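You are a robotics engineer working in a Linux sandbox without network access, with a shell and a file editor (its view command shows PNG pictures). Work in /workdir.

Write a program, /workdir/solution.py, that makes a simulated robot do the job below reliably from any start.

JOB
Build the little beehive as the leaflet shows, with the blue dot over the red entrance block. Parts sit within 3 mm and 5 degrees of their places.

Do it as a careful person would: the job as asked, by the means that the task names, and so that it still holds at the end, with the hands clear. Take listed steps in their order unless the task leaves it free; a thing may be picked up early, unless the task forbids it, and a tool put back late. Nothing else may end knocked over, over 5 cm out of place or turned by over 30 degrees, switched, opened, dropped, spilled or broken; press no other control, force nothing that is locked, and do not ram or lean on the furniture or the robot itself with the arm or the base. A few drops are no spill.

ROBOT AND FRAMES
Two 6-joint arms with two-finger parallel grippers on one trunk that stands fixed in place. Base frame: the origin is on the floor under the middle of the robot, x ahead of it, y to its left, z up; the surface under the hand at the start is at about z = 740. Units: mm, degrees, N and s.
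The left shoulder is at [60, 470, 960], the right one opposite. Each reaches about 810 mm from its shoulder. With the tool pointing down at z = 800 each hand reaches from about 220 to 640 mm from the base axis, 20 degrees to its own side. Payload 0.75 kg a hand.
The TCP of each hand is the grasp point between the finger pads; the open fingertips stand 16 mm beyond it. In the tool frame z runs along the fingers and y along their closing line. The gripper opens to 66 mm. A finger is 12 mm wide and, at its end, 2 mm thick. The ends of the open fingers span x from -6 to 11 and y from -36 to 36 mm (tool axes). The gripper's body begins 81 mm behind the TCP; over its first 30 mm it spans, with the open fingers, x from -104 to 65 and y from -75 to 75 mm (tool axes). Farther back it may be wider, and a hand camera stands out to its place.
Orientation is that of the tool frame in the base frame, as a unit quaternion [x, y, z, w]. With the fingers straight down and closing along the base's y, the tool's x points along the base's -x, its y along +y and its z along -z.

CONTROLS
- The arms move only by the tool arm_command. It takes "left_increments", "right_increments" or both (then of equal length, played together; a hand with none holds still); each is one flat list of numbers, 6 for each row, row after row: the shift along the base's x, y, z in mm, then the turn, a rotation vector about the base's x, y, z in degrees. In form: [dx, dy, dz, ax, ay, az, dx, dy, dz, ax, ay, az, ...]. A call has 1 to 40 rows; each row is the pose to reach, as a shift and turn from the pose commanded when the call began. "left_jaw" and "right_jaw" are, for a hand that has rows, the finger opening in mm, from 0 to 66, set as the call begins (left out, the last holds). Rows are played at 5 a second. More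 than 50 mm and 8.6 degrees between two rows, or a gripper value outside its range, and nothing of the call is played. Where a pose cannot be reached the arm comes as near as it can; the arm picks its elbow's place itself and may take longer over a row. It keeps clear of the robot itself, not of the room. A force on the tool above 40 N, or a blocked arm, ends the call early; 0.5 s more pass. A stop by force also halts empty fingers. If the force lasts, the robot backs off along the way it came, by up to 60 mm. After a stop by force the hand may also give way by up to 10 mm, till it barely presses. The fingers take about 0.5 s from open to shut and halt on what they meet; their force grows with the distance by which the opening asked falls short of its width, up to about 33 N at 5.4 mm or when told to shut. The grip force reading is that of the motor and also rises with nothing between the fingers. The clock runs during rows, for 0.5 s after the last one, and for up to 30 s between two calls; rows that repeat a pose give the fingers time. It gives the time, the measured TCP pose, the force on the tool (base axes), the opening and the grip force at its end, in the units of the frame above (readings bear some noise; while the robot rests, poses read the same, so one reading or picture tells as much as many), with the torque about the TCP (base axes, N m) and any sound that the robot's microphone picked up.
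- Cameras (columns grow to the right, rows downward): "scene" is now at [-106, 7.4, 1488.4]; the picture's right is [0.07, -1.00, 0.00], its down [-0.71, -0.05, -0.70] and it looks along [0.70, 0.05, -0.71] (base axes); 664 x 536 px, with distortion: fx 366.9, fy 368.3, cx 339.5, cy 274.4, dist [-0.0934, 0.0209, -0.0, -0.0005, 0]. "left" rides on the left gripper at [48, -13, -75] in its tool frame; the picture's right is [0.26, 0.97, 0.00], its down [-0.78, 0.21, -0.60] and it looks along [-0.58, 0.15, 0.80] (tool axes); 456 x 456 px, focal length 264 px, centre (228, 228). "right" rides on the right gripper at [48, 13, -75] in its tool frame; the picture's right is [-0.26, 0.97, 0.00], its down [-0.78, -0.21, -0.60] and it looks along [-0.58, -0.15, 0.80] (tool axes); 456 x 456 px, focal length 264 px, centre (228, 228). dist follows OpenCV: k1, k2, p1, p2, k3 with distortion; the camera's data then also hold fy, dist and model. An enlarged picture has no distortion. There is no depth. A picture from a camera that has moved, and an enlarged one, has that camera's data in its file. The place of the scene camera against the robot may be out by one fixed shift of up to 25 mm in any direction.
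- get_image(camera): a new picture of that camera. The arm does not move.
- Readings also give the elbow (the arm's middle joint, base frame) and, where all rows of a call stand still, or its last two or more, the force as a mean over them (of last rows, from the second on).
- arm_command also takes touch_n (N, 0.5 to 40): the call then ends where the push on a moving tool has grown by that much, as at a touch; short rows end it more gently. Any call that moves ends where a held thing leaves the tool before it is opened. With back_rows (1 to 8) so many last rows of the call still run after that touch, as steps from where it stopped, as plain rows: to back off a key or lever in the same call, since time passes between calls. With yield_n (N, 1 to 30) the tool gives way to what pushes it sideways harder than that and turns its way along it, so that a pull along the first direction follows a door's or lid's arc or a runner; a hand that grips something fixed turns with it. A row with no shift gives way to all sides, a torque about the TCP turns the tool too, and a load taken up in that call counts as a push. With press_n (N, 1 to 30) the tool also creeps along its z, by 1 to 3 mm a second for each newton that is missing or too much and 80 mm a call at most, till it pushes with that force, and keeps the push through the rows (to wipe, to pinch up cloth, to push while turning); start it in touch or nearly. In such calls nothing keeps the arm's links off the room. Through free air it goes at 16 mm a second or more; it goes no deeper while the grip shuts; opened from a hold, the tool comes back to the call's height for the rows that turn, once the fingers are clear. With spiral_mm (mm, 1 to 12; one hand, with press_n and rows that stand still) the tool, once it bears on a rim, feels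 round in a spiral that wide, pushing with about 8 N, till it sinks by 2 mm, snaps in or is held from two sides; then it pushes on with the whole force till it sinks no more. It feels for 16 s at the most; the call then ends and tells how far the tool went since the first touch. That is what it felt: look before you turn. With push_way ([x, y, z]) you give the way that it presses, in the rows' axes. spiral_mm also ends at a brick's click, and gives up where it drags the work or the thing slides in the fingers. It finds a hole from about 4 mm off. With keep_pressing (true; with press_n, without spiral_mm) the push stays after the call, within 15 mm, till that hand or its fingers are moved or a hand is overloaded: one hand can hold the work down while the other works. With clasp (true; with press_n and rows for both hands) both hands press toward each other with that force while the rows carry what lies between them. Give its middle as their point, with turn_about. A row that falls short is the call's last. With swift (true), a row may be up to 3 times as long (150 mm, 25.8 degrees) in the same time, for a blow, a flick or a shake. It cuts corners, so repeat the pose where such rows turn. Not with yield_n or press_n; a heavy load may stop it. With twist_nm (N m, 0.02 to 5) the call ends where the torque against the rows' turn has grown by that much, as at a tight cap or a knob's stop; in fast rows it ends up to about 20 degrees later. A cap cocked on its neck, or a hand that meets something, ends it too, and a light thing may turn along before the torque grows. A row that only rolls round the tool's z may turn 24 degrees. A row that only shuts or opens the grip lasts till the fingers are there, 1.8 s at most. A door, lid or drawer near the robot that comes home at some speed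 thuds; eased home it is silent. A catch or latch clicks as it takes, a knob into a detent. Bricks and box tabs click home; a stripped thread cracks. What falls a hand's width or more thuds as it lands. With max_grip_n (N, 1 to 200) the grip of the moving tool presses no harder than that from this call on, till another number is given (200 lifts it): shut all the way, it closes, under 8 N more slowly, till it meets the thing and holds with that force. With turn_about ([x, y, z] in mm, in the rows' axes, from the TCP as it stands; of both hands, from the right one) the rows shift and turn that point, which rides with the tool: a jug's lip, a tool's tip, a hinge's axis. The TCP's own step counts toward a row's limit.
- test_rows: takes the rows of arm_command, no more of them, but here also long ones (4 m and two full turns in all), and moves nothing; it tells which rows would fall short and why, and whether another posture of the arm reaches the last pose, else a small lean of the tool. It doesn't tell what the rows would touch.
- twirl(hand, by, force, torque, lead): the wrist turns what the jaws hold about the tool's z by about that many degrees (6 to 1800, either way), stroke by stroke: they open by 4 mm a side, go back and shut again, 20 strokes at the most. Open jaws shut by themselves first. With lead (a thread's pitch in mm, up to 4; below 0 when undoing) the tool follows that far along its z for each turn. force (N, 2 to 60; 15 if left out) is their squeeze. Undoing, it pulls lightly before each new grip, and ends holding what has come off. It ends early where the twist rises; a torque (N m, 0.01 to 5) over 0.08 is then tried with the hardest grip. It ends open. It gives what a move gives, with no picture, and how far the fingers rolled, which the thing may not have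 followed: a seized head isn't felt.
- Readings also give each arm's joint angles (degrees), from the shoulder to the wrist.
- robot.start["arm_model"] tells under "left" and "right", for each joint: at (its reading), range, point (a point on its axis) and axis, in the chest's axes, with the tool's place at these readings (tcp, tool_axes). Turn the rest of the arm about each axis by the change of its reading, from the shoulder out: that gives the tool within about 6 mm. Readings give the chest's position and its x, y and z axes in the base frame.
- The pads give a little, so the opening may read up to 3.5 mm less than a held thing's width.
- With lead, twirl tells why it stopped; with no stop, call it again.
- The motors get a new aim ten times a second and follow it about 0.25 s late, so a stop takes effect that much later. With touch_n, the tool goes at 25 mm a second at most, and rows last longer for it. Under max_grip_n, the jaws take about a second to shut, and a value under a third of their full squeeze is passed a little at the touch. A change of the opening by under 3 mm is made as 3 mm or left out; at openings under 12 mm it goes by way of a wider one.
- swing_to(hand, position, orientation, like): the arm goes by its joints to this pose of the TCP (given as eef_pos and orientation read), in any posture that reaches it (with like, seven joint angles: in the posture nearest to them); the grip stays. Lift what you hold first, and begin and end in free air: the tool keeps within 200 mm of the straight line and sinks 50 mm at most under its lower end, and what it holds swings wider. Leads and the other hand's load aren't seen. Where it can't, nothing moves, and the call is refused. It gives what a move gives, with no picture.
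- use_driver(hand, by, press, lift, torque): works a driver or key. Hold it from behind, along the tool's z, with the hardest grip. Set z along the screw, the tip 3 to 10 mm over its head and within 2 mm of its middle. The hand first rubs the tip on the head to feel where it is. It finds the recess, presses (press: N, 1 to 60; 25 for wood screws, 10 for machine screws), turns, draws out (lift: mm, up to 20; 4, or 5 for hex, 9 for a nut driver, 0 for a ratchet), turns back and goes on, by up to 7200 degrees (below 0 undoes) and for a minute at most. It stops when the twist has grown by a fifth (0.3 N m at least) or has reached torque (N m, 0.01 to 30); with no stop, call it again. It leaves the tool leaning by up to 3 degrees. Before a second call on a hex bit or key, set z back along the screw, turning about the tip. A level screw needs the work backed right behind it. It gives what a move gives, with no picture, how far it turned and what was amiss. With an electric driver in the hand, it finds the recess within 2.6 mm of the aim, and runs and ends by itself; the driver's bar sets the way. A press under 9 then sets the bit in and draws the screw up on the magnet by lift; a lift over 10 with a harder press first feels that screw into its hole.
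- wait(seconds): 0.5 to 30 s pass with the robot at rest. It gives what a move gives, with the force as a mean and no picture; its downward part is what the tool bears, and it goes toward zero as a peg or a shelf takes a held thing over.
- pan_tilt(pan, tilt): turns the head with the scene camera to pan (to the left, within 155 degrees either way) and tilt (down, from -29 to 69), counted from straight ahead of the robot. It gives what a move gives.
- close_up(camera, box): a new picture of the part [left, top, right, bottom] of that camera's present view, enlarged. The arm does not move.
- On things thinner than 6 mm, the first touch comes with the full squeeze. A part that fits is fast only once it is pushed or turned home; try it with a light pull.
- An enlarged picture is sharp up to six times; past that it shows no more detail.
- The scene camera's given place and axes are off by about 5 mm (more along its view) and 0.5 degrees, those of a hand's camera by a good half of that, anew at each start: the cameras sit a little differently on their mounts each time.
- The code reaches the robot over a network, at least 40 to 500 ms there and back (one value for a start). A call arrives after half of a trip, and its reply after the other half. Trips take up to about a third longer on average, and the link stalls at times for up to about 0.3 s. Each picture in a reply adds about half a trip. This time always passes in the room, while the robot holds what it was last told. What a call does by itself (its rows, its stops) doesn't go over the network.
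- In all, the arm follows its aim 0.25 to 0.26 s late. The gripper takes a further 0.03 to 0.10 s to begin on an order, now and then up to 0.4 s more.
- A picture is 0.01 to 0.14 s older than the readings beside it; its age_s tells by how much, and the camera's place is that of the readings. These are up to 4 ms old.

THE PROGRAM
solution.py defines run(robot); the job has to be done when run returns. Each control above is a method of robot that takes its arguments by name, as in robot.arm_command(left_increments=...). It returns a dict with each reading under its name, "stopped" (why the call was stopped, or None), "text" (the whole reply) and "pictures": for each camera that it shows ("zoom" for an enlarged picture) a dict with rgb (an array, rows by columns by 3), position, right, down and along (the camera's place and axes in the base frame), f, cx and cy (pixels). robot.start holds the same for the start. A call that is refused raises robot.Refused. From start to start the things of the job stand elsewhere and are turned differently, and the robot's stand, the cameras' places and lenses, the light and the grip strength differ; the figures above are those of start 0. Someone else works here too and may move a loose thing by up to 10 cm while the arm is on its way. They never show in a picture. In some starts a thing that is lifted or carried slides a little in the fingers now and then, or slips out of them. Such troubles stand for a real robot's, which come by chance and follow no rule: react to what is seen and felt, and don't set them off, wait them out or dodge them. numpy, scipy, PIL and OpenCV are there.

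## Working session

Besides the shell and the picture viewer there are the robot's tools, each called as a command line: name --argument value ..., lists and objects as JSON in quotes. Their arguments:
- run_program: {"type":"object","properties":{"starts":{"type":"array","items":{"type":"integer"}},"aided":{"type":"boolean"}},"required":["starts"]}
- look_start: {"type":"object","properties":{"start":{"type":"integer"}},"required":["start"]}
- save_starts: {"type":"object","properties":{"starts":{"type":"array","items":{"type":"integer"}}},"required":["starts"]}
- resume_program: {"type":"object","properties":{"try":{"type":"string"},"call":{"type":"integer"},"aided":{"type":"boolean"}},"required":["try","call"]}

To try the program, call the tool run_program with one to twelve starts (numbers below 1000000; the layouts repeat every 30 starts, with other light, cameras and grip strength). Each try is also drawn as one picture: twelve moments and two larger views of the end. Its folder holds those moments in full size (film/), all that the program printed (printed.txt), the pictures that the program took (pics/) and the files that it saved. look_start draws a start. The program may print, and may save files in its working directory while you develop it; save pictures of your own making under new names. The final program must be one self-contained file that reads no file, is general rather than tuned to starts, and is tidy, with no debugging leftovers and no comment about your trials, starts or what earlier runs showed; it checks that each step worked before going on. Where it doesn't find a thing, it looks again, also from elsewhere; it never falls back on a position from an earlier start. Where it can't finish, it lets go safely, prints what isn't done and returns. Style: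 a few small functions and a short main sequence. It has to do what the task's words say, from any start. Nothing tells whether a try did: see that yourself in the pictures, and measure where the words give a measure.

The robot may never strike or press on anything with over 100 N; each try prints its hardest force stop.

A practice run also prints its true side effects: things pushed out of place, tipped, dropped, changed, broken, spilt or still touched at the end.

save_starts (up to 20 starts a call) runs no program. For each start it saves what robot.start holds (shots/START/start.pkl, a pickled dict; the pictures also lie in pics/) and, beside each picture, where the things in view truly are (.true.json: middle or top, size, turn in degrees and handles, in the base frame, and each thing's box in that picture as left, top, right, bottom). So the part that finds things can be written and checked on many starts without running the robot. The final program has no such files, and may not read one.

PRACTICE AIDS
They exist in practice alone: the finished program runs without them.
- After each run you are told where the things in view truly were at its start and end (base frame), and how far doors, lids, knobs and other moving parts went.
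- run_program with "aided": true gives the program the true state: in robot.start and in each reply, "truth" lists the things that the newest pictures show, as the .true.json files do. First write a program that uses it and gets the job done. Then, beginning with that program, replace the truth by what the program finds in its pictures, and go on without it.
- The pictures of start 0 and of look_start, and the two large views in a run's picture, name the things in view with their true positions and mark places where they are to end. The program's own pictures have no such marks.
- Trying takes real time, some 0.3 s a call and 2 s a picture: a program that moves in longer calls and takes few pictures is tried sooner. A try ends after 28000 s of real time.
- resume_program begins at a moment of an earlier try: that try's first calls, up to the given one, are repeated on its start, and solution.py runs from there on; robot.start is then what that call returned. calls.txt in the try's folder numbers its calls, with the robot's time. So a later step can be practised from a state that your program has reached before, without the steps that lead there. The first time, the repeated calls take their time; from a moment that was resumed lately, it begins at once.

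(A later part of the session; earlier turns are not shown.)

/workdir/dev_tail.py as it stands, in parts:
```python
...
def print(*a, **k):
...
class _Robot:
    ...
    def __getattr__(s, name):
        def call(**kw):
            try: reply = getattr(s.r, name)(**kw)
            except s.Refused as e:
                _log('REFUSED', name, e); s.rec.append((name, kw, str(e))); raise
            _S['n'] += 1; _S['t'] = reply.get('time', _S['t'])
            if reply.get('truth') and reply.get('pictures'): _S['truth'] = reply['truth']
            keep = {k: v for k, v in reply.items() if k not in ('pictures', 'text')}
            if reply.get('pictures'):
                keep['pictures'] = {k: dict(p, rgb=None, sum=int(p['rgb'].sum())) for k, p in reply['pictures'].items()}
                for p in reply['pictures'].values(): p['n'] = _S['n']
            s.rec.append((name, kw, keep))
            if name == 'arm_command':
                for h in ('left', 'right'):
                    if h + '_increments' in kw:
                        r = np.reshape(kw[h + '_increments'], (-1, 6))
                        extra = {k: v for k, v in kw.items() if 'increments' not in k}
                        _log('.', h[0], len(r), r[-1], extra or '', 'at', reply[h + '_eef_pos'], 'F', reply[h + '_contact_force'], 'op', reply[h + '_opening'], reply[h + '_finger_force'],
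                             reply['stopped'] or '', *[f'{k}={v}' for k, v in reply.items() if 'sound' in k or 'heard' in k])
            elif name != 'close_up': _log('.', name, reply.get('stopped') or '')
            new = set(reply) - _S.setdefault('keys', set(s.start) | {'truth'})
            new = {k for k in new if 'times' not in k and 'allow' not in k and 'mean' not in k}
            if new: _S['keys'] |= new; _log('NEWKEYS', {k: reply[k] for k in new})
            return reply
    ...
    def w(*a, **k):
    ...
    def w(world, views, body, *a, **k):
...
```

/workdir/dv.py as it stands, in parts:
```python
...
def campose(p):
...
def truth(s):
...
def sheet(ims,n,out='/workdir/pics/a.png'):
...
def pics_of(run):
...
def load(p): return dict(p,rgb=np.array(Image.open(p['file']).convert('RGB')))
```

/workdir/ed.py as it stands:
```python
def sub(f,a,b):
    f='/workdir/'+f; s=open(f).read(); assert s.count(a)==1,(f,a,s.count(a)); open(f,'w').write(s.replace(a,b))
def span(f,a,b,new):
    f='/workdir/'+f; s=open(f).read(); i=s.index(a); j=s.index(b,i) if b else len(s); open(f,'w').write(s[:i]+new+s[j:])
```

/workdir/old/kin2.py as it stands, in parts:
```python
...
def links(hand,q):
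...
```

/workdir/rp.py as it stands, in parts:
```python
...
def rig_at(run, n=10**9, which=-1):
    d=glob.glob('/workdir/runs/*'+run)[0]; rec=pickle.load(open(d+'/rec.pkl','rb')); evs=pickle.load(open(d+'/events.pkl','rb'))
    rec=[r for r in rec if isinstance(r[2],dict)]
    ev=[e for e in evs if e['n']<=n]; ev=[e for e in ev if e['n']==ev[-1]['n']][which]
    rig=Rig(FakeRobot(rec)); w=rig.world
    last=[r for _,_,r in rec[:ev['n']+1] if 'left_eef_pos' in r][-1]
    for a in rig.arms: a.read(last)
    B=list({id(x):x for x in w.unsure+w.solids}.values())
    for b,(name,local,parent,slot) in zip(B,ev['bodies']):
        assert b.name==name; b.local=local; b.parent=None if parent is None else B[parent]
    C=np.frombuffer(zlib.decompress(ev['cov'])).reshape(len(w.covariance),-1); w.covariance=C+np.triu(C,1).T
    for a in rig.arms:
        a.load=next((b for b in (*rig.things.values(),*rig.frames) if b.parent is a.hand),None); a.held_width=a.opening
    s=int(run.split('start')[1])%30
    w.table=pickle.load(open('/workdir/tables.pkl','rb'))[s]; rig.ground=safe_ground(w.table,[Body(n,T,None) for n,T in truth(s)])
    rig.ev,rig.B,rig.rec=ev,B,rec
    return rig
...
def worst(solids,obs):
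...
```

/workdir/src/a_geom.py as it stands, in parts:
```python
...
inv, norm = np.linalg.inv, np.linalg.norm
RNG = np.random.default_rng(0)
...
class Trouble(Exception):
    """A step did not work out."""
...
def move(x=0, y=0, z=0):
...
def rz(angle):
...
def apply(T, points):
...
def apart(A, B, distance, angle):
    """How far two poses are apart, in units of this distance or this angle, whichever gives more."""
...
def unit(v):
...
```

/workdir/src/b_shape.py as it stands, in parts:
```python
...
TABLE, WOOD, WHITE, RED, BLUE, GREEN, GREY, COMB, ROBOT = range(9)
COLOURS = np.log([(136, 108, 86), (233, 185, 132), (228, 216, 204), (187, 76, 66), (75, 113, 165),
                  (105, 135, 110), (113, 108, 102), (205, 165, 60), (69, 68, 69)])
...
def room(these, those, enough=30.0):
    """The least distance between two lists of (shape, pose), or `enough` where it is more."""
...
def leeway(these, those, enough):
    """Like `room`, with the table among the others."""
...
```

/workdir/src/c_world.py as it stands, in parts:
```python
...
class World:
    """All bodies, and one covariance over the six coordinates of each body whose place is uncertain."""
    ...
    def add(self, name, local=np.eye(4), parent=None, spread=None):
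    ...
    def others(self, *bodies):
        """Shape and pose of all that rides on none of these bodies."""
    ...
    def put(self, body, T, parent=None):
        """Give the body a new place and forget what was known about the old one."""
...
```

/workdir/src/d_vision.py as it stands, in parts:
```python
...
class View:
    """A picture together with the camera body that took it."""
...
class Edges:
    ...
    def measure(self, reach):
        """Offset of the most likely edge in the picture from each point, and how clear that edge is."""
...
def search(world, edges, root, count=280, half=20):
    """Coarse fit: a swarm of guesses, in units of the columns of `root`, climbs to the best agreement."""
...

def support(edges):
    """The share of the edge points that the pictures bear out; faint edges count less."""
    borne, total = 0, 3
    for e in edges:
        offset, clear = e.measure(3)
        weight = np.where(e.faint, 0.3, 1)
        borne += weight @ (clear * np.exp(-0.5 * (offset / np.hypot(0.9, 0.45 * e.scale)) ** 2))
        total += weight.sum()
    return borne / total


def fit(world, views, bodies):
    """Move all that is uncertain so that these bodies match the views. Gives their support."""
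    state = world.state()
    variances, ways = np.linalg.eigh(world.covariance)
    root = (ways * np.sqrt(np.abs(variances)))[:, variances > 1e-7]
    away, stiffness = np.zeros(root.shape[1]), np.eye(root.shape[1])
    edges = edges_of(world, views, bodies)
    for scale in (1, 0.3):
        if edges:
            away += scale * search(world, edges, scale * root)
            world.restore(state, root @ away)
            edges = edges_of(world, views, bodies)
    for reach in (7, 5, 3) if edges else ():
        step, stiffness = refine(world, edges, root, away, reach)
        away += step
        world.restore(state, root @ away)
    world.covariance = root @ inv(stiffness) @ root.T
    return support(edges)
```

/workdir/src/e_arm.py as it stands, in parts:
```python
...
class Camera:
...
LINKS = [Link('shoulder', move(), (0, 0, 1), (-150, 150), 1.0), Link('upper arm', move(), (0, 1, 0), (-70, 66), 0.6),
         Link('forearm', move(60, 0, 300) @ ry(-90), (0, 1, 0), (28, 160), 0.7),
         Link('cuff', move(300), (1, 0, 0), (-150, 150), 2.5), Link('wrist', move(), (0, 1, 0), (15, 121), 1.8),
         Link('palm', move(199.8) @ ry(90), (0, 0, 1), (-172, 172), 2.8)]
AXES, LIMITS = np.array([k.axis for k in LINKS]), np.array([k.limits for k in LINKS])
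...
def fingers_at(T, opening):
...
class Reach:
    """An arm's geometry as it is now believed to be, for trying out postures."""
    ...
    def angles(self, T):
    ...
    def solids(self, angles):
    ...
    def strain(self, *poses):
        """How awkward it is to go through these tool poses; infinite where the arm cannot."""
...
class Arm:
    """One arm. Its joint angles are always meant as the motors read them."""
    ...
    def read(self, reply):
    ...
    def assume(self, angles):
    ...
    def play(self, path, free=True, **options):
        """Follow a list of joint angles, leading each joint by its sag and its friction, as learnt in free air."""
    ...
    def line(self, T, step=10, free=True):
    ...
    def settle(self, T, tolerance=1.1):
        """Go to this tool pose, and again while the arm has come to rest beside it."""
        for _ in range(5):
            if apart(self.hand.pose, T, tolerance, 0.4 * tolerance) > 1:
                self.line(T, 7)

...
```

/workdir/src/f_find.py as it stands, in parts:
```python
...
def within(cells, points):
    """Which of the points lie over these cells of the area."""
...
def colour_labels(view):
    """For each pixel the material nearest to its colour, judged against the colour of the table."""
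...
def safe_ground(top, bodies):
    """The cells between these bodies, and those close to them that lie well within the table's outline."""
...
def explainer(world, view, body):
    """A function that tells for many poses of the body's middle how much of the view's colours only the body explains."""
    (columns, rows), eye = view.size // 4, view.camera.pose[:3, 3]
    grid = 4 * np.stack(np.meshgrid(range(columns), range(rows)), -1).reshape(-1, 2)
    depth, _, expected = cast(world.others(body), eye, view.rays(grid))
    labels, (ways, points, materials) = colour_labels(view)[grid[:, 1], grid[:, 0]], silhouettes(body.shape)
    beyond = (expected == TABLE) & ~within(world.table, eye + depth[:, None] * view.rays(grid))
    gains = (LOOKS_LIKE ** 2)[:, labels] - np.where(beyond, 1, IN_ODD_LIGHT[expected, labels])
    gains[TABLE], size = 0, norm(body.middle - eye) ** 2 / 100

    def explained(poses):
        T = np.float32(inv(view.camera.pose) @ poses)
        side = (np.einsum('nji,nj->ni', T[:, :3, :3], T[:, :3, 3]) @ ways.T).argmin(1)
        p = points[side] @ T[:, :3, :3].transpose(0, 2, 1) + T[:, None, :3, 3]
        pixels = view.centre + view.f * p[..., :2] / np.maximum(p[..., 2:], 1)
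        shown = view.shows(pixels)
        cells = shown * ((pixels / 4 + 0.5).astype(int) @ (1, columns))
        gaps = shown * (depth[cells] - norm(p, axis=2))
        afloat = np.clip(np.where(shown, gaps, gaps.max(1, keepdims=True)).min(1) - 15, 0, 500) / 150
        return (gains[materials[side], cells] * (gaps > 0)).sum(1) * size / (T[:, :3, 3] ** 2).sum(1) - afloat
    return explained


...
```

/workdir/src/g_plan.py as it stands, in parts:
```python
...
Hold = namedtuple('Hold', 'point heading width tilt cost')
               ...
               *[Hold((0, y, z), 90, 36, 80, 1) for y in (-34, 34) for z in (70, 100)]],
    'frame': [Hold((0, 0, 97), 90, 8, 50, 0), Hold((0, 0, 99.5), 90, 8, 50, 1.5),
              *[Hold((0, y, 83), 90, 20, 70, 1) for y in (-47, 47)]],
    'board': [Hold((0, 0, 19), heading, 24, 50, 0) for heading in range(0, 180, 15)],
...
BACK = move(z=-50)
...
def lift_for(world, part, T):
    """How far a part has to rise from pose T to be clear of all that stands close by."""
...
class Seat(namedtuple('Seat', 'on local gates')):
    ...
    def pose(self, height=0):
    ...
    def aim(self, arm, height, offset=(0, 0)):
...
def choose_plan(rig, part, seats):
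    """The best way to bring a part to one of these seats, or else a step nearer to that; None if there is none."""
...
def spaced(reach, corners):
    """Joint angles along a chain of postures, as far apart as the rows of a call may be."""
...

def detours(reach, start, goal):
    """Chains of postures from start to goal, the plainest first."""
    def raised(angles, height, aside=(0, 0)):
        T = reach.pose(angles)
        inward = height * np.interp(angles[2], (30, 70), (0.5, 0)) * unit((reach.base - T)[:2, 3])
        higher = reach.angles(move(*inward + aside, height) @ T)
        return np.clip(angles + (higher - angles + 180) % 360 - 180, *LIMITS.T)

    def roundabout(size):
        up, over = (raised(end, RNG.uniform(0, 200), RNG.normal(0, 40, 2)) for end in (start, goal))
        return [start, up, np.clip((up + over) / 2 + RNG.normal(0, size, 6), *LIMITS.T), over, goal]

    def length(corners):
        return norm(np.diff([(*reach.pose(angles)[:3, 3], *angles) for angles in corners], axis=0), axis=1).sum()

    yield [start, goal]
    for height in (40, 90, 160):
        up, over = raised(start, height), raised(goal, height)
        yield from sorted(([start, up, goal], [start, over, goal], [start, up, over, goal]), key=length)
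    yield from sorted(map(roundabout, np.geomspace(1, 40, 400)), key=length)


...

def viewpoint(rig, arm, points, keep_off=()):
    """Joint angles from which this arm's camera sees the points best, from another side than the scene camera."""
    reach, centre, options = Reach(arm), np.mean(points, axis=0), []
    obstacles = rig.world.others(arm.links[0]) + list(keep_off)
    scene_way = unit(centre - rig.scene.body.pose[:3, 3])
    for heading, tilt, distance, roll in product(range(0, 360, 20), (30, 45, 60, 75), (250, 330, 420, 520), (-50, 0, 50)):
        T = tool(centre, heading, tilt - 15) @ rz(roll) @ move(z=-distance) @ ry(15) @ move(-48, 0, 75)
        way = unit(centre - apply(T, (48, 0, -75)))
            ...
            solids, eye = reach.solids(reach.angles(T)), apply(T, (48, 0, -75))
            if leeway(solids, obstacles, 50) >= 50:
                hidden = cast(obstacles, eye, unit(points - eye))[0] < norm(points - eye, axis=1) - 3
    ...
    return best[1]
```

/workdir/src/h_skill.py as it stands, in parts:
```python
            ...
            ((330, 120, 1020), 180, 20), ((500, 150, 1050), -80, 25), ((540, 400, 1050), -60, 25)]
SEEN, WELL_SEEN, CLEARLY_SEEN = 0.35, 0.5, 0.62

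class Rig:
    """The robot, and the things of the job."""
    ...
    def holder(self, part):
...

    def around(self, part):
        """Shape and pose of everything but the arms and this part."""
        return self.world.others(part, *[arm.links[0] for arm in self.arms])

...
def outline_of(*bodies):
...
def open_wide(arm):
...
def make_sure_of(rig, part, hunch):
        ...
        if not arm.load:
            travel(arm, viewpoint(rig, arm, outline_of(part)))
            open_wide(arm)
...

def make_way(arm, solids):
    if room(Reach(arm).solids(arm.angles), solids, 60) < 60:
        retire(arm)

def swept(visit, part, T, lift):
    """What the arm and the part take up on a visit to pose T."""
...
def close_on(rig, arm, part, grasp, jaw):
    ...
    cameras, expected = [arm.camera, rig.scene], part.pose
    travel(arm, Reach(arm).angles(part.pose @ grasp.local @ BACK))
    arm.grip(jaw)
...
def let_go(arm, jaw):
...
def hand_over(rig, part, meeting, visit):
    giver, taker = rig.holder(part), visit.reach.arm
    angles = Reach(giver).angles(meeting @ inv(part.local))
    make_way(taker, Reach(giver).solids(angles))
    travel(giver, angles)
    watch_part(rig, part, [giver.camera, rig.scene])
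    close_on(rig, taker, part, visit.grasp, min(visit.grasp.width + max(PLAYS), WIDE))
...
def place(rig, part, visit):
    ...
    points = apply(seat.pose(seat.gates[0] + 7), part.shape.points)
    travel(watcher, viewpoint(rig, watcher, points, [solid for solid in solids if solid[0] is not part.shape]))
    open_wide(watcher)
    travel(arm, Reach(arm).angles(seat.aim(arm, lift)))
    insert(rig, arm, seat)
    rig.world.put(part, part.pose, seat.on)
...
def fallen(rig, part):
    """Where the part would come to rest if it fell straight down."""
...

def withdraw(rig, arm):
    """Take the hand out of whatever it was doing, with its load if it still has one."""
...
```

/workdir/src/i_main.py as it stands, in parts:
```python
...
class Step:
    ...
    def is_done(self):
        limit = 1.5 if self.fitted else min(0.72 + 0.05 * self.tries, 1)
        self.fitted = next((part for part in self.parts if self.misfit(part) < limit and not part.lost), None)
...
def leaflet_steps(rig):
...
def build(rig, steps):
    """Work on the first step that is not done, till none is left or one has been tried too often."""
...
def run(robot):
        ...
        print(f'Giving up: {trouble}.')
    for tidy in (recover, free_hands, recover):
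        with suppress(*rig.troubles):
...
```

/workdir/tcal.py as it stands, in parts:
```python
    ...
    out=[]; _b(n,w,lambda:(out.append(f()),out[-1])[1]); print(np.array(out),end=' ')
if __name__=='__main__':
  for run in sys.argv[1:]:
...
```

```bash
cd /workdir && cat > t2.py <<'E'
import re,glob,numpy as np,collections,pickle
np.set_printoptions(precision=2,suppress=True,linewidth=170)
E=[];N=[]
for f in sorted(glob.glob('runs/015_*/log.txt')):
    L=open(f).read().split('\n')
    for i,(a,b) in enumerate(zip(L,L[1:])):
        if 'settled' in a and "jaw': 0.0" in b:
            E.append(eval(re.search(r'\[.*?\]',a)[0])); k=1
            while re.search(r'\. [lr] ',L[i-k]): k+=1
            N.append(k-1)
E=np.array(E);N=np.array(N); print(len(E),np.bincount(N)); print(np.percentile(np.abs(E),[50,80,90,95,99,100],axis=0))
P=[p for f in sorted(glob.glob('runs/015_*/plays.pkl')) for p in pickle.load(open(f,'rb'))]
S=[p for p in P if p['free'] and p['rows']<=2]
d=np.array([p['goal']-p['start'] for p in S]); m=np.array([p['end']-p['start'] for p in S]); fr=np.array([p['fric'] for p in S])
print(len(S),'fric',np.percentile(fr,[10,50,90],axis=0))
for j in range(6):
    for lo,hi in ((0,.04),(.08,.15),(.15,.3),(.3,.6),(.6,2)):
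        k=(abs(d[:,j])>=lo)&(abs(d[:,j])<hi); e=((m-d)*np.sign(d))[k,j]
        if k.sum()>5: print(j,lo,hi,k.sum(),'overshoot',np.percentile(e,[5,25,50,75,95]))
S=[p for p in P if p['free'] and 4<=p['rows']<=8]
d=np.array([p['goal']-p['start'] for p in S]); m=np.array([p['end']-p['start'] for p in S]); print(np.percentile((m-d)*np.sign(d),[5,25,50,75,95],axis=0))
E
python t2.py
```

```text
201 [ 0 71 54 29 16 31]
[[0.36 0.34 0.28 0.12 0.1  0.12]
 [0.68 0.64 0.6  0.19 0.19 0.22]
 [0.85 0.82 0.82 0.24 0.25 0.27]
 [0.98 0.94 1.08 0.31 0.31 0.31]
 [2.37 1.17 1.93 0.39 0.39 0.37]
 [3.97 3.42 3.84 0.76 0.47 0.57]]
928 fric [[0.25 0.59 0.31 0.04 0.02 0.14]
 [0.29 0.68 0.42 0.1  0.09 0.26]
 [0.34 0.78 0.57 0.17 0.18 0.36]]
0 0 0.04 294 overshoot [-0.07 -0.04 -0.01  0.01  0.04]
0 0.08 0.15 210 overshoot [-0.14 -0.09 -0.02  0.05  0.13]
0 0.15 0.3 168 overshoot [-0.2  -0.11 -0.01  0.07  0.18]
0 0.3 0.6 42 overshoot [-0.21 -0.14 -0.04  0.1   0.25]
0 0.6 2 8 overshoot [-0.2  -0.09 -0.03  0.02  0.15]
1 0 0.04 135 overshoot [-0.11 -0.05 -0.01  0.03  0.08]
1 0.08 0.15 181 overshoot [-0.16 -0.09 -0.02  0.08  0.22]
1 0.15 0.3 263 overshoot [-0.27 -0.17 -0.07  0.07  0.26]
1 0.3 0.6 167 overshoot [-0.37 -0.2  -0.09  0.08  0.25]
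1 0.6 2 47 overshoot [-0.44 -0.26 -0.08  0.09  0.31]
2 0 0.04 74 overshoot [-0.24 -0.11 -0.03  0.05  0.22]
2 0.08 0.15 144 overshoot [-0.24 -0.1  -0.    0.18  0.45]
2 0.15 0.3 238 overshoot [-0.28 -0.14 -0.01  0.17  0.45]
2 0.3 0.6 247 overshoot [-0.4  -0.22 -0.07  0.17  0.46]
2 0.6 2 142 overshoot [-0.64 -0.29 -0.07  0.16  0.48]
3 0 0.04 137 overshoot [-0.22 -0.09 -0.02  0.06  0.24]
3 0.08 0.15 186 overshoot [-0.22 -0.12  0.01  0.16  0.37]
3 0.15 0.3 240 overshoot [-0.32 -0.14  0.    0.15  0.36]
3 0.3 0.6 178 overshoot [-0.35 -0.15  0.02  0.2   0.42]
3 0.6 2 54 overshoot [-0.45 -0.18  0.01  0.17  0.4 ]
4 0 0.04 84 overshoot [-0.32 -0.14  0.01  0.11  0.29]
4 0.08 0.15 149 overshoot [-0.24 -0.08  0.06  0.24  0.44]
4 0.15 0.3 239 overshoot [-0.39 -0.16  0.01  0.15  0.51]
4 0.3 0.6 240 overshoot [-0.39 -0.14  0.02  0.17  0.41]
4 0.6 2 107 overshoot [-0.56 -0.21 -0.03  0.2   0.47]
5 0 0.04 120 overshoot [-0.27 -0.09 -0.02  0.04  0.23]
5 0.08 0.15 168 overshoot [-0.24 -0.14 -0.06  0.03  0.26]
5 0.15 0.3 239 overshoot [-0.31 -0.12  0.05  0.23  0.52]
5 0.3 0.6 206 overshoot [-0.44 -0.19  0.02  0.23  0.57]
5 0.6 2 78 overshoot [-0.59 -0.29  0.02  0.24  0.47]
[[-0.22 -0.46 -0.62 -0.39 -0.54 -0.55]
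 [-0.09 -0.16 -0.26 -0.16 -0.24 -0.21]
 [-0.01  0.01 -0.07 -0.   -0.03 -0.  ]
 [ 0.06  0.18  0.17  0.15  0.18  0.18]
 [ 0.19  0.38  0.56  0.44  0.49  0.5 ]]
```

```bash
cd /workdir && cat > t3.py <<'E'
exec(open('rp.py').read())
def state(run,n):
    rig=rig_at(run,n); w=rig.world; b=rig.things['board']
    R=[r for _,_,r in rig.rec[rig.ev['n']:n+1] if 'left_eef_pos' in r]
    for r in R:
        for a in rig.arms:
            a.read(r)
            if r[a.name+'_finger_force']>10 and not a.load: a.load=b; w.put(b,b.pose,a.hand)
    return rig,b
if __name__=='__main__':
  for run,n in (('015_start69',517),('015_start73',462),('015_start59',522)):
    rig,b=state(run,n); arm=rig.holder(b); seats=leaflet_steps(rig)[9].seats
    t=time.time(); plan=choose_plan(rig,b,seats); print('plan',time.time()-t); seat=plan.leave.seat
    reach=Reach(arm); goal=reach.angles(seat.aim(arm,lift_for(rig.world,b,seat.pose()))); obs=rig.world.others(arm.links[0])
    print(run,arm.angles,goal,worst(reach.solids(arm.angles),obs),worst(reach.solids(goal),obs))
    for c in islice(detours(reach,arm.angles,goal),10):
        P=spaced(reach,c); W=[worst(reach.solids(q),obs) for q in P]; k=np.argmin([float(x.split()[0]) for x in W]); print(len(c),len(P),k,W[k])
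E
python t3.py
```

```text
plan 15.192832231521606
015_start69 [ -67.77   54.13   56.69  -17.04   51.25 -131.04] [-45.35  20.32  87.55  11.13  52.74 144.78] 17.8 board/trunk 13.5 board/box
2 70 39 -5.8 board/box
3 72 40 -6.0 board/box
3 72 41 -5.9 board/box
4 73 11 -6.2 board/trunk
3 74 42 -5.9 board/box
3 74 42 -5.5 board/box
4 78 38 -5.0 board/box
3 77 48 -5.9 board/box
3 77 30 -3.5 palm/finger-
4 84 3 3.9 board/trunk
plan 12.960834980010986
015_start73 [ -63.15   41.78   79.54   -9.73   51.86 -137.16] [ -24.75   23.84   80.17  -11.49   74.22 -104.6 ] 19.5 board/trunk 13.8 board/box
2 16 6 -5.8 board/box
3 17 10 -5.5 board/box
3 19 8 -5.2 board/box
4 20 8 -6.0 board/box
3 19 9 -5.5 board/box
3 23 8 -5.9 board/box
4 24 0 5.8 board/trunk
3 22 0 6.1 board/trunk
3 28 8 -5.9 board/box
4 31 17 -2.3 board/finger-
plan 15.973305702209473
015_start59 [-68.45  55.06  59.97  18.06  35.14 150.86] [ -39.14    7.82  109.79  -12.82   32.72 -152.58] 16.0 board/rack 13.7 board/box
2 91 40 -7.6 palm/finger-
3 92 42 -9.5 palm/finger-
3 92 41 -16.5 palm/finger-
4 94 42 -8.4 palm/finger-
3 95 41 -6.0 board/box
3 95 41 -13.8 palm/finger-
4 99 30 -7.1 palm/finger-
3 98 49 -6.0 board/box
3 98 40 -9.3 palm/finger-
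4 105 21 -10.3 board/palm
```

```bash
cd /workdir && cat > t2.py <<'E'
exec(open('rp.py').read())
run,n='015_start84',568
rig=rig_at(run,n,0); w=rig.world; part=rig.B[rig.ev['body']]; w.table=rig.ev['table']; P=pics_of(run)
V=[View(load(P[k]),rig.B[c]) for k,c in rig.ev['views']]
ex=[explainer(w,v,part) for v in V]; m=move(*part.shape.middle)
bad=np.eye(4); bad[:3,:3]=Rotation.from_euler('xyz',[-152.4,-85.6,127.1],degrees=True).as_matrix(); bad[:3,3]=[528.3,522.5,945.2]
for T in (part.pose,bad): print([e((T@m)[None])[0].round(2) for e in ex],[norm((T@m)[:3,3]-v.camera.pose[:3,3]).round() for v in V],leeway([(part.shape,T)],w.others(part),30))
pal=np.exp(COLOURS).astype(np.uint8)
sheet([cv2.resize(i,(400,400)) for i in [v.rgb for v in V]+[pal[colour_labels(v)] for v in V]],3)
E
python t2.py; grep -A3 'SEATED feeder' runs/015_start80/log.txt | sed -E 's/ +/ /g' | cut -c1-150
```

```text
[np.float64(0.86), np.float64(0.91), np.float64(0.55)] [np.float64(916.0), np.float64(253.0), np.float64(514.0)] -2.503356118569968
[np.float64(-0.11), np.float64(64.16), np.float64(-0.12)] [np.float64(949.0), np.float64(9.0), np.float64(644.0)] -26.530548
 231 633 SEATED feeder aside [ 0.8 0.5 0.2 0. -0.1 -0.3] TRUE d=[-16.9 -18.4 -0.2] yaw 172.0 tilt 0 z [740.0, 854.0]
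 231 633 > review
 232 633 > choose_plan feeder
 232 633 < choose_plan P(0.7 V(left 0.5 G(4,[ 0. 0. 104.],tilt 10,side 0)) V(left 0.2 G(4,[ 0. 0. 104.],tilt 10,side 0)) [451.1 150.1 764. ] [ 0.1 0. 
--
 293 774 SEATED feeder False [ 2.4 -0.5 -0.1 -0.2 -0.3 -0.4] TRUE d=[-16.7 -18.8 0. ] yaw 89.0 tilt 0 z [764.0, 878.0]
 293 774 > review
 294 774 > choose_plan frame
 294 774 < choose_plan P(3.5 V(left 1.5 G(8,[ 0. 0. 97.],tilt 20,side 0)) V(left 2.0 G(8,[ 0. 0. 97.],tilt 20,side 0)) [455.2 299.7 785.9] [ 0.1 0. -9
```

View /workdir/pics/a.png

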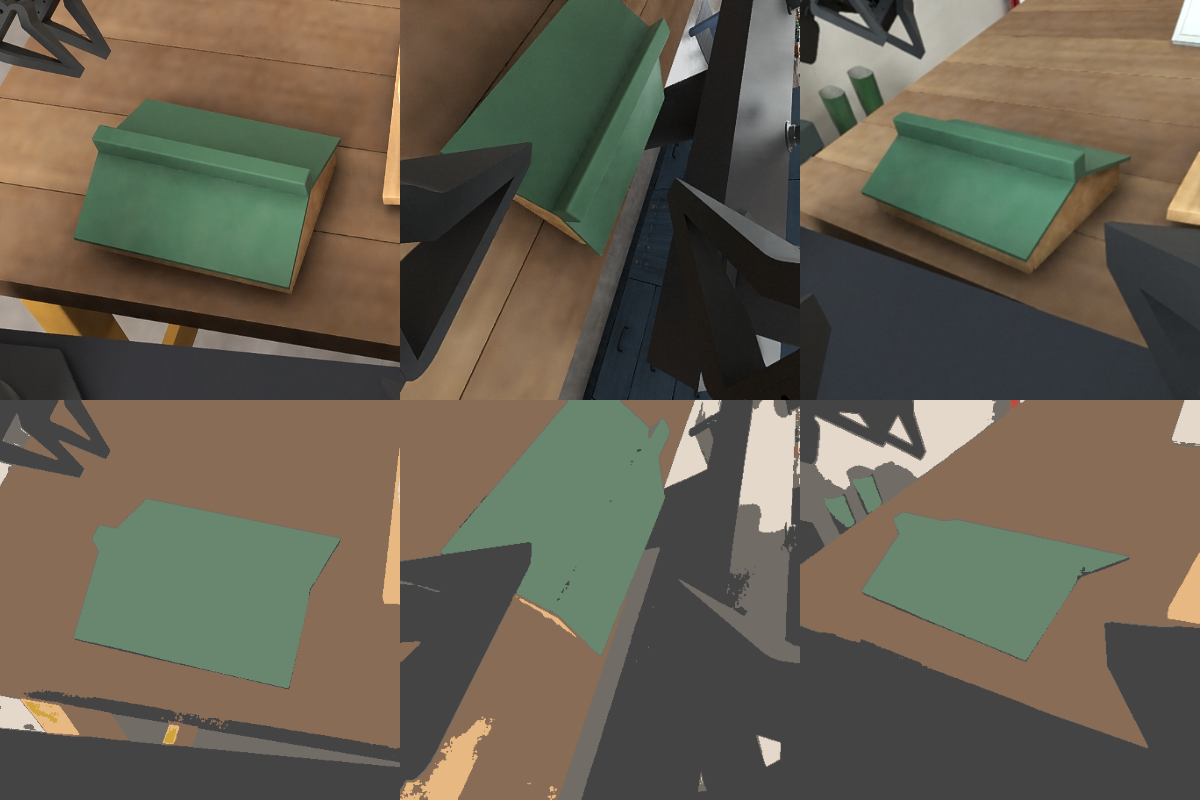

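```bash
cd /workdir && diff -rq src old/src15; cat > seat.py <<'E'
import re,glob,sys,numpy as np,collections
np.set_printoptions(precision=1,suppress=True,linewidth=200)
D=collections.defaultdict(list)
for f in sorted(glob.glob(f'runs/{sys.argv[1]}_*/log.txt')):
    for l in open(f):
        m=re.search(r'SEATED (\w+) (True|False) \[(.*?)\]',l)
        if m: D[m[1]].append([float(x) for x in m[3].split()])
for k,v in D.items():
    v=np.array(v); print(k,len(v),'mean',v.mean(0),'worst mm',np.sort(np.linalg.norm(v[:,:3],axis=1))[::-1][:8],'deg',np.sort(np.linalg.norm(v[:,3:],axis=1))[::-1][:3])
E
python seat.py '01[35]'; python -c "
import json
d=json.load(open('shots/0/pics/000_scene.true.json')); print(list(d)); print([ (k,v) for k,v in d.items() if k!='things']); print(d['things'][4])"
```

```text
block 25 mean [ 0.2  0.   1.6 -0.4 -0.3 -0. ] worst mm [48.8  1.4  1.3  1.3  1.2  1.2  1.2  1.1] deg [1.9 1.6 1.5]
box 27 mean [27.6  4.7 -3.4  0.1  0.  -6.5] worst mm [408.9 299.1 278.    1.1   1.    0.9   0.9   0.9] deg [168.8  90.8  83.7]
screen 24 mean [ 0.  -0.   1.2 -0.   0.1 -0.1] worst mm [21.4  1.6  1.5  1.3  1.   1.   1.   1. ] deg [1.2 1.1 1. ]
feeder 29 mean [ 8.8 10.1 -3.3 -0.  -0.   4.4] worst mm [301.2 199.4 193.3 149.6   4.6   4.6   2.5   2.3] deg [78.4 73.7 18.7]
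frame 113 mean [ 0.1  2.6  2.  -0.  -0.3  0.9] worst mm [357.1 204.9   1.6   1.6   1.6   1.5   1.4   1.4] deg [69.9 35.3  1.1]
board 19 mean [ 0.  -0.1  0.3 -0.   0.   0. ] worst mm [1.2 1.1 1.  0.9 0.9 0.9 0.8 0.8] deg [0.4 0.3 0.3]
roof 20 mean [12.5  7.4 -6.2 -0.   0.   0.7] worst mm [312.5   1.3   1.2   1.2   1.2   1.1   1.1   1.1] deg [13.1  0.7  0.6]
['time_s', 'things']
[('time_s', 0.0)]
{'name': 'bee feeder', 'centre': [433.0, -406.0, 797.0], 'size': [36.0, 96.0, 114.0], 'yaw': -73.0, 'tilt': 0, 'foot_top_z': [740.0, 854.0], 'box': [505, 289, 558, 353]}
```

```bash
cd /workdir && cat > e1.py <<'E'
from ed import *
sub('src/f_find.py',"""    gains[TABLE], size = 0, norm(body.middle - eye) ** 2 / 100
""","""    gains[TABLE], distance = 0, norm(body.middle - eye)
""")
sub('src/f_find.py',"""        return (gains[materials[side], cells] * (gaps > 0)).sum(1) * size / (T[:, :3, 3] ** 2).sum(1) - afloat
""","""        size = np.minimum(distance / norm(T[:, :3, 3], axis=1), 1.4) ** 2 / 100
        return size * (gains[materials[side], cells] * (gaps > 0)).sum(1) - afloat
""")
span('src/d_vision.py','def support(edges):','def fit(world','''def support(edges):
    """The share of the edge points that the pictures bear out: of all, or of those across x or y if that is less."""
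    borne, total = np.array([10., 10., 0.]), np.array([10., 10., 3.])
    for e in edges:
        (offset, clear), ends = e.measure(3), e.body.shape.edges[e.edge]
        weights = np.where(e.faint, 0.3, 1) * (np.abs(unit(ends[:, 1] - ends[:, 0])) < (0.7, 0.7, np.inf)).T
        borne += weights @ (clear * np.exp(-0.5 * (offset / np.hypot(0.9, 0.45 * e.scale)) ** 2))
        total += weights.sum(1)
    return min(borne / total * (1.12, 1.12, 1))


''')
sub('src/h_skill.py',"SEEN, WELL_SEEN, CLEARLY_SEEN = 0.35, 0.5, 0.62","SEEN, WELL_SEEN, CLEARLY_SEEN = 0.37, 0.5, 0.6")
sub('src/e_arm.py',"""        for _ in range(5):
            if apart(self.hand.pose, T, tolerance, 0.4 * tolerance) > 1:
""","""        for slack in (1, 1, 1, 1, *np.linspace(1.1, 1.8, 8)):
            if apart(self.hand.pose, T, tolerance, 0.4 * tolerance) > slack:
""")
sub('src/g_plan.py',"""    'frame': [Hold((0, 0, 97), 90, 8, 50, 0), Hold((0, 0, 99.5), 90, 8, 50, 1.5),
""","""    'frame': [Hold((0, 0, 97), 90, 8, 20, 0), Hold((0, 0, 98.5), 90, 8, 50, 0.2), Hold((0, 0, 100), 90, 8, 50, 1.5),
""")
span('src/g_plan.py','def detours(reach, start, goal):','def viewpoint(rig','''def exits(reach, angles, is_free):
    """A posture, and some higher ones to which the way from it is free. A stretched arm draws in as it rises."""
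    yield angles
    T = reach.pose(angles)
    inward = np.interp(angles[2], (30, 70), (0.5, 0)) * unit((reach.base - T)[:2, 3])
    for height in (10, 40, 80, 120, 170):
        higher = [reach.angles(move(*RNG.normal(height * inward, size), height) @ T) for size in np.linspace(0, 50, 20)]
        postures = np.clip(angles + (higher - angles + 180) % 360 - 180, *LIMITS.T)
        yield from islice((posture for posture in postures if is_free([angles, posture])), 2)


def detours(reach, start, goal, is_free):
    """Chains of postures from start to goal, the plainest first."""
    def length(corners):
        return norm(np.diff([(*reach.pose(angles)[:3, 3], *angles) for angles in corners], axis=0), axis=1).sum()

    def bent(up, over, size):
        return [start, up, np.clip(RNG.normal(up + RNG.random(6) * (over - up), size), *LIMITS.T), over, goal]

    yield [start, goal]
    pairs = list(product(exits(reach, start, is_free), exits(reach, goal, is_free)))
    ways = [[start, *pair, goal] for pair in pairs] + [bent(*pair, size) for pair in pairs for size in (2, 4, 8, 12, 20, 30)]
    yield from sorted(ways, key=lambda corners: length(corners) + 50 * len(corners))


def free_way(arm, goal, obstacles):
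    """A path through free air to these joint angles. Near its ends it may be as close to things as they are."""
    def clearance(angles):
        return leeway(reach.solids(angles), obstacles, margin + 3)

    def is_free(corners):
        return all(clearance(angles) >= min(margin, *[least + 0.4 * norm(angles - end) for end, least in ends])
                   for angles in RNG.permutation(spaced(reach, corners)))

    reach = Reach(arm)
    for margin in (22, 12, 7):
        ends = [(angles, clearance(angles) - 3) for angles in (arm.angles, goal)]
        for corners in filter(is_free, detours(reach, arm.angles, goal, is_free)):
            return spaced(reach, corners)
    raise Trouble(f'the {arm.name} arm finds no free way')


def travel(arm, goal):
    arm.play(free_way(arm, goal, arm.world.others(arm.links[0])))


''')
sub('src/h_skill.py','''def swept(visit, part, T, lift):''','''def advance(rig, arm, T):
    """Travel to a tool pose with the right of way over the other arm, unless that has a load."""
    other, reach = rig.other(arm), Reach(arm)
    parked = Reach(other).solids(other.angles if other.load else other.rest)
    path = free_way(arm, reach.angles(T), rig.around() + parked)
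    if not other.load:
        make_way(other, [solid for angles in path for solid in reach.solids(angles)], 30)
    arm.play(path)


def swept(visit, part, T, lift):''')
sub('src/h_skill.py','''def make_way(arm, solids):
    if room(Reach(arm).solids(arm.angles), solids, 60) < 60:''','''def make_way(arm, solids, gap=60):
    if room(Reach(arm).solids(arm.angles), solids, gap) < gap:''')
sub('src/h_skill.py','''    def around(self, part):
        """Shape and pose of everything but the arms and this part."""
        return self.world.others(part, *[''','''    def around(self, *parts):
        """Shape and pose of everything but the arms and these parts."""
        return self.world.others(*parts, *[''')
sub('src/h_skill.py',"    travel(arm, Reach(arm).angles(part.pose @ grasp.local @ BACK))","    advance(rig, arm, part.pose @ grasp.local @ BACK)")
sub('src/h_skill.py',"""    angles = Reach(giver).angles(meeting @ inv(part.local))
    make_way(taker, Reach(giver).solids(angles))
    travel(giver, angles)
""","""    advance(rig, giver, meeting @ inv(part.local))
""")
sub('src/h_skill.py',"""    travel(watcher, viewpoint(rig, watcher, points, [solid for solid in solids if solid[0] is not part.shape]))
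    open_wide(watcher)
    travel(arm, Reach(arm).angles(seat.aim(arm, lift)))
""","""    post = viewpoint(rig, watcher, points, rig.around() + [solid for solid in solids if solid[0] is not part.shape], solids)
    advance(rig, arm, seat.aim(arm, lift))
    travel(watcher, post)
    open_wide(watcher)
""")
sub('src/g_plan.py','''def viewpoint(rig, arm, points, keep_off=()):''','''def viewpoint(rig, arm, points, obstacles, keep_off=()):''')
sub('src/g_plan.py','''    obstacles = rig.world.others(arm.links[0]) + list(keep_off)
''','')
sub('src/g_plan.py','''if leeway(solids, obstacles, 50) >= 50:''','''if leeway(solids, [*obstacles, *keep_off], 50) >= 50:''')
sub('src/h_skill.py',"viewpoint(rig, arm, outline_of(part)))","viewpoint(rig, arm, outline_of(part), rig.world.others(arm.links[0])))")
sub('src/i_main.py',"min(0.72 + 0.05 * self.tries, 1)","min(0.62 + 0.04 * self.tries, 1)")
sub('src/i_main.py',"for tidy in (recover, free_hands, recover):","for tidy in (recover, free_hands, lower_loads, recover):")
sub('src/h_skill.py','''def withdraw(rig, arm):''','''def lower_loads(rig):
    """Leave what the hands hold on whatever lies under it."""
    for arm, part in [(arm, arm.load) for arm in rig.arms if arm.load]:
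        arm.line(fallen(rig, part) @ inv(part.local), 5, free=False)
        rig.world.put(part, part.pose)
        let_go(arm, arm.opening + 14)


def withdraw(rig, arm):''')
E
python e1.py; python undef.py; grep -n "def place" -A16 src/h_skill.py
```

```text
undefined {}
unused []
365:def place(rig, part, visit):
366-    arm, seat, lift = visit.reach.arm, visit.seat, lift_for(rig.world, part, visit.seat.pose())
367-    watcher, solids = rig.other(arm), swept(visit, part, seat.pose(), lift)
368-    points = apply(seat.pose(seat.gates[0] + 7), part.shape.points)
369-    post = viewpoint(rig, watcher, points, rig.around() + [solid for solid in solids if solid[0] is not part.shape], solids)
370-    advance(rig, arm, seat.aim(arm, lift))
371-    travel(watcher, post)
372-    open_wide(watcher)
373-    insert(rig, arm, seat)
374-    rig.world.put(part, part.pose, seat.on)
375-    rig.world.loosen(part, (1.5, 1.5, 1.5, 1, 1, 1))
376-    let_go(arm, visit.jaw)
377-    watch_part(rig, part, [arm.camera, watcher.camera, rig.scene])
378-
379-
380-def fallen(rig, part):
381-    """Where the part would come to rest if it fell straight down."""
```

```bash
cd /workdir && cat tplan.py; cat > t2.py <<'E'
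exec(open('t3.py').read().split("if __name__")[0])
for run,n in (('015_start69',517),('015_start73',462),('015_start59',522)):
    rig,b=state(run,n); arm=rig.holder(b); seats=leaflet_steps(rig)[9].seats
    seat=min(seats,key=lambda s:Reach(arm).strain(s.aim(arm,0)))
    reach=Reach(arm); goal=reach.angles(seat.aim(arm,lift_for(rig.world,b,seat.pose())))
    for obs in (rig.around(),rig.world.others(arm.links[0])):
        t=time.time(); P=free_way(arm,goal,obs); t=time.time()-t
        W=[worst(reach.solids(q),obs) for q in P]; k=np.argmin([float(x.split()[0]) for x in W]); print(run,round(t,1),len(P),k,W[k],max(reach.pose(q)[2,3] for q in P).round())
E
python t2.py
```

```text
exec(open('dv.py').read())
def fake_rig(s):
    st=pickle.load(open(f'shots/{s}/start.pkl','rb')); rig=Rig.__new__(Rig); rig.setbacks=0; w=rig.world=World(); rb=type('R',(),dict(start=st))
    rig.arms=[Arm(rb,w,n) for n in ('left','right')]
    w.add('trunk',parent=rig.arms[0].base)
    rig.scene=Camera(rb,'scene',w.add('eye',campose(st['pictures']['scene'])))
    TR=truth(s); names=[n for n,T in TR]
    if 'block' not in names: TR.append(('block',move(205,180,740)@rz(80)))
    if 'leaflet' not in names: TR.append(('leaflet',move(790,dict(TR)['floor'][1,3]-40,740)@rz(-90)))
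    B=[w.add(n,T,None,np.zeros(6)) for n,T in TR]; rig.things={b.name:b for b in B}
    rig.frames=sorted([b for b in B if b.name=='frame'],key=lambda b:-b.pose[1,3])
    w.table=pickle.load(open('tables.pkl','rb'))[s]; rig.ground=safe_ground(w.table,B)
    for f in rig.frames: w.put(f,f.pose,rig.things['rack'])
    for a in rig.arms:
        a.base.local=a.base.local@move(*RNG.normal(0,(4,4,2)))
        for k,b in zip(LINKS,a.links): b.local=b.local@pose(turn=np.multiply(k.axis,RNG.normal(0,k.error)))
    return rig
def gdesc(v):
    G=v.grasp.local; return f"{v.reach.arm.name[0]}{np.degrees(np.arcsin(G[2,0])):.0f}/{v.grasp.width:.0f}"+(f'j{v.jaw-v.grasp.width:.0f}' if v.jaw and v.jaw-v.grasp.width<11 else '')+'M'*int(v.grasp.cost==7)
if __name__=='__main__':
  for s in eval(sys.argv[1]):
    rig=fake_rig(s); out=[]; t=time.time()
    for n,(parts,seat) in enumerate(leaflet_steps(rig)):
        seats=[seat] if parts[0].name=='box' else [seat,seat._replace(local=seat.local@rz(180))]; part=parts[0]
        for k in range(3 if len(sys.argv)<3 or n in eval(sys.argv[2]) else 0):
            try: o,p=handiest(rig,parts,seats)
            except Trouble: out.append(part.name+' ***'); break
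            out.append(f"{o.name[:2]} {p.cost:.1f} {gdesc(p.take)}"+''.join(f'>{apply(m,o.shape.middle).astype(int).tolist()}{np.degrees(np.arccos(min(1,m[2,2]))):.0f}>'.replace(' ','')+gdesc(v) for m,v in p.passes))
            if any(x is p.leave.seat for x in seats): part=o; break
            out[-1]+=f' STOP{p.leave.seat.pose()[:2,3].round()}'; rig.world.put(o,p.leave.seat.pose(),p.leave.seat.on)
        rig.world.put(part,seat.pose(),seat.on); parts.remove(part)
    print(s,round(time.time()-t),'|'.join(out),flush=True)
015_start69 10.3 78 77 13.5 board/box 1048.0
015_start69 6.9 77 0 13.3 board/trunk 1059.0
015_start73 5.3 23 22 13.8 board/box 979.0
015_start73 5.1 22 8 12.3 board/box 979.0
015_start59 3.9 95 94 13.7 board/box 1064.0
015_start59 12.0 109 108 13.7 board/box 1108.0
```

```bash
cd /workdir && cat > ksim.py <<'E'
# kinematic dry run: ksim.py "layouts" seed [shove]
exec(open('dv.py').read())
class NoRobot:
    Refused=KeyError
    def __init__(s,st): s.start=st
    def wait(s,**k): return None
def fake_rig(s):
    st=pickle.load(open(f'shots/{s}/start.pkl','rb')); rig=Rig.__new__(Rig); rig.setbacks=0; rig.troubles=(Trouble,); w=rig.world=World(); rb=NoRobot(st)
    Arm.read=_read; rig.arms=[Arm(rb,w,n,None) for n in ('left','right')]; Arm.read=lambda s,r:None
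    w.add('trunk',parent=rig.arms[0].base)
    rig.scene=Camera(rb,'scene',w.add('eye',campose(st['pictures']['scene'])))
    TR=truth(s); names=[n for n,T in TR]
    if 'block' not in names: TR.append(('block',move(205,180,740)@rz(80)))
    if 'leaflet' not in names: TR.append(('leaflet',move(790,dict(TR)['floor'][1,3]-40,740)@rz(-90)))
    B=[w.add(n,T,None,np.zeros(6)) for n,T in TR]; rig.things={b.name:b for b in B if b.name!='frame'}
    rig.frames=sorted([b for b in B if b.name=='frame'],key=lambda b:-b.pose[1,3])
    w.table=pickle.load(open('tables.pkl','rb'))[s]; rig.ground=safe_ground(w.table,B)
    for f in rig.frames+[rig.things['screen']]: w.put(f,f.pose,rig.things['rack'])
    for a in rig.arms:
        a.base.local=a.base.local@move(*RNG.normal(0,(3,3,1.5))); a.assume(a.rest)
        for k,b in zip(LINKS,a.links): b.local=b.local@pose(turn=np.multiply(k.axis,RNG.normal(0,k.error)))
    return rig
_read=Arm.read; OUT=[]; STAT={}
def _play(s,path,free=True,**k):
    P=np.array(path); over=np.maximum(LIMITS[:,0]-P,P-LIMITS[:,1]).max(0)
    if over.max()>1: OUT.append(f'LIMIT{over.argmax()}:{over.max():.0f}')
    if s.load: r=Reach(s); STAT['z']=max(STAT['z'],*[r.pose(q)[2,3] for q in path[::3]]); STAT['rows']+=len(path)
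    s.assume(path[-1])
def _grip(s,jaw):
    s.opening=jaw or s.expect-1
    for finger,(_,T) in zip(s.fingers,fingers_at(np.eye(4),s.opening)): finger.local=T
Arm.play,Arm.grip=_play,_grip
_close=close_on
def close_on(rig,arm,part,grasp,jaw): arm.expect=grasp.width; _close(rig,arm,part,grasp,jaw)
watch_part=look_at_seat=review=lambda *a:None
def gdesc(v):
    G=v.grasp.local; return f"{v.reach.arm.name[0]}{v.grasp.width:.0f}"+'M'*int(v.grasp.cost>=7)
_carry=carry
def carry(rig,o,p):
    OUT.append(f"{o.name[:2]}{p.cost:.0f}{gdesc(p.take)}"+''.join('>'+gdesc(v) for m,v in p.passes)+('' if p.leave.seat.on and p.leave.seat.on.name!='rack' else '_')); _carry(rig,o,p)
_print=print
def print(*a,**k): OUT.append('**'+a[0])
def shove(rig,name):
    b=rig.things[name]
    for _ in range(50):
        d=RNG.uniform(30,100)*unit(RNG.normal(0,1,2)); T=move(*d)@b.pose
        if room([(b.shape,T)],rig.around(b),5)>=5 and within(rig.world.table,apply(T,.6*b.shape.corners)).all(): b.local=T; OUT.append(f'<{name}{d.astype(int)}>'); return
def sim(s,seed,n):
    global RNG; RNG=np.random.default_rng([s,seed]); OUT.clear(); STAT.update(z=0,rows=0); t=time.time(); rig=fake_rig(s); steps=leaflet_steps(rig)
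    for name in RNG.permutation(['floor','box','block','feeder','board','roof'])[:n]: shove(rig,name)
    build(rig,steps)
    _print(s,'ok' if all(x.is_done() for x in steps) else 'FAIL',round(time.time()-t),'z',round(STAT['z']),STAT['rows'],' '.join(OUT)[:420],flush=True); return rig
if __name__=='__main__':
    for s in eval(sys.argv[1]): sim(s,int(sys.argv[2]),int(sys.argv[3]))
E
python -m cProfile -o prof.out ksim.py "[9]" 0 0; python -c "
import pstats; p=pstats.Stats('prof.out'); p.sort_stats('cumtime').print_stats(32)" | tail -36 | cut -c1-130
```

```text
9 ok 297 z 1093 1369 bl0l15 bo0l7 sc5r5>l5 fe5r36>l4 fr4l8 fr4r20>l8 fr3r20>l8 fr4r20>l8 fr4r20>l8 bo1l24 ro1l18

   ncalls  tottime  percall  cumtime  percall filename:lineno(function)
    396/1    0.004    0.000  297.434  297.434 {built-in method builtins.exec}
        1    0.000    0.000  297.434  297.434 ksim.py:1(<module>)
        1    0.000    0.000  296.937  296.937 ksim.py:48(sim)
        1    0.003    0.003  296.910  296.910 /workdir/src/i_main.py:57(build)
    62621   51.813    0.001  223.709    0.004 /workdir/src/b_shape.py:142(room)
       11    0.002    0.000  220.381   20.035 /workdir/src/i_main.py:32(handiest)
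       11    0.001    0.000  220.379   20.034 /workdir/src/g_plan.py:209(choose_plan)
    25991    0.083    0.000  201.346    0.008 /workdir/src/b_shape.py:159(leeway)
       22    0.135    0.006  188.035    8.547 /workdir/src/g_plan.py:103(visits)
    19164    0.413    0.000  187.831    0.010 /workdir/src/g_plan.py:88(visit)
       11    0.000    0.000   76.444    6.949 ksim.py:39(carry)
       11    0.000    0.000   76.443    6.949 /workdir/src/i_main.py:42(carry)
       53    0.013    0.000   63.440    1.197 /workdir/src/g_plan.py:270(free_way)
       34    0.004    0.000   62.136    1.828 /workdir/src/h_skill.py:251(advance)
 18303019   57.269    0.000   60.442    0.000 /workdir/src/a_geom.py:57(apply)
     1974    0.126    0.000   50.246    0.025 /workdir/src/g_plan.py:275(is_free)
       11    0.017    0.002   39.165    3.560 /workdir/src/g_plan.py:189(takes_of)
       11    0.002    0.000   37.601    3.418 /workdir/src/h_skill.py:365(place)
 10592369   37.322    0.000   37.322    0.000 {method 'reduce' of 'numpy.ufunc' objects}
     8907    0.030    0.000   35.155    0.004 /workdir/src/g_plan.py:272(clearance)
     2421    0.009    0.000   34.901    0.014 {built-in method builtins.all}
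    10775    0.092    0.000   34.891    0.003 /workdir/src/g_plan.py:276(<genexpr>)
  2347116   12.204    0.000   32.656    0.000 /workdir/src/b_shape.py:53(clearance)
       28    0.006    0.000   30.555    1.091 /workdir/src/g_plan.py:200(ever_longer_plans)
       17    0.015    0.001   30.546    1.797 /workdir/src/g_plan.py:110(joined)
       68    0.133    0.002   30.531    0.449 /workdir/src/g_plan.py:141(passed)
        6    0.000    0.000   26.716    4.453 /workdir/src/h_skill.py:307(hand_over)
      479    0.059    0.000   26.168    0.055 /workdir/src/g_plan.py:145(<genexpr>)
    32862    0.107    0.000   26.110    0.001 /workdir/src/g_plan.py:122(hands_clear)
     1264    0.015    0.000   25.336    0.020 /workdir/src/g_plan.py:256(detours)
```

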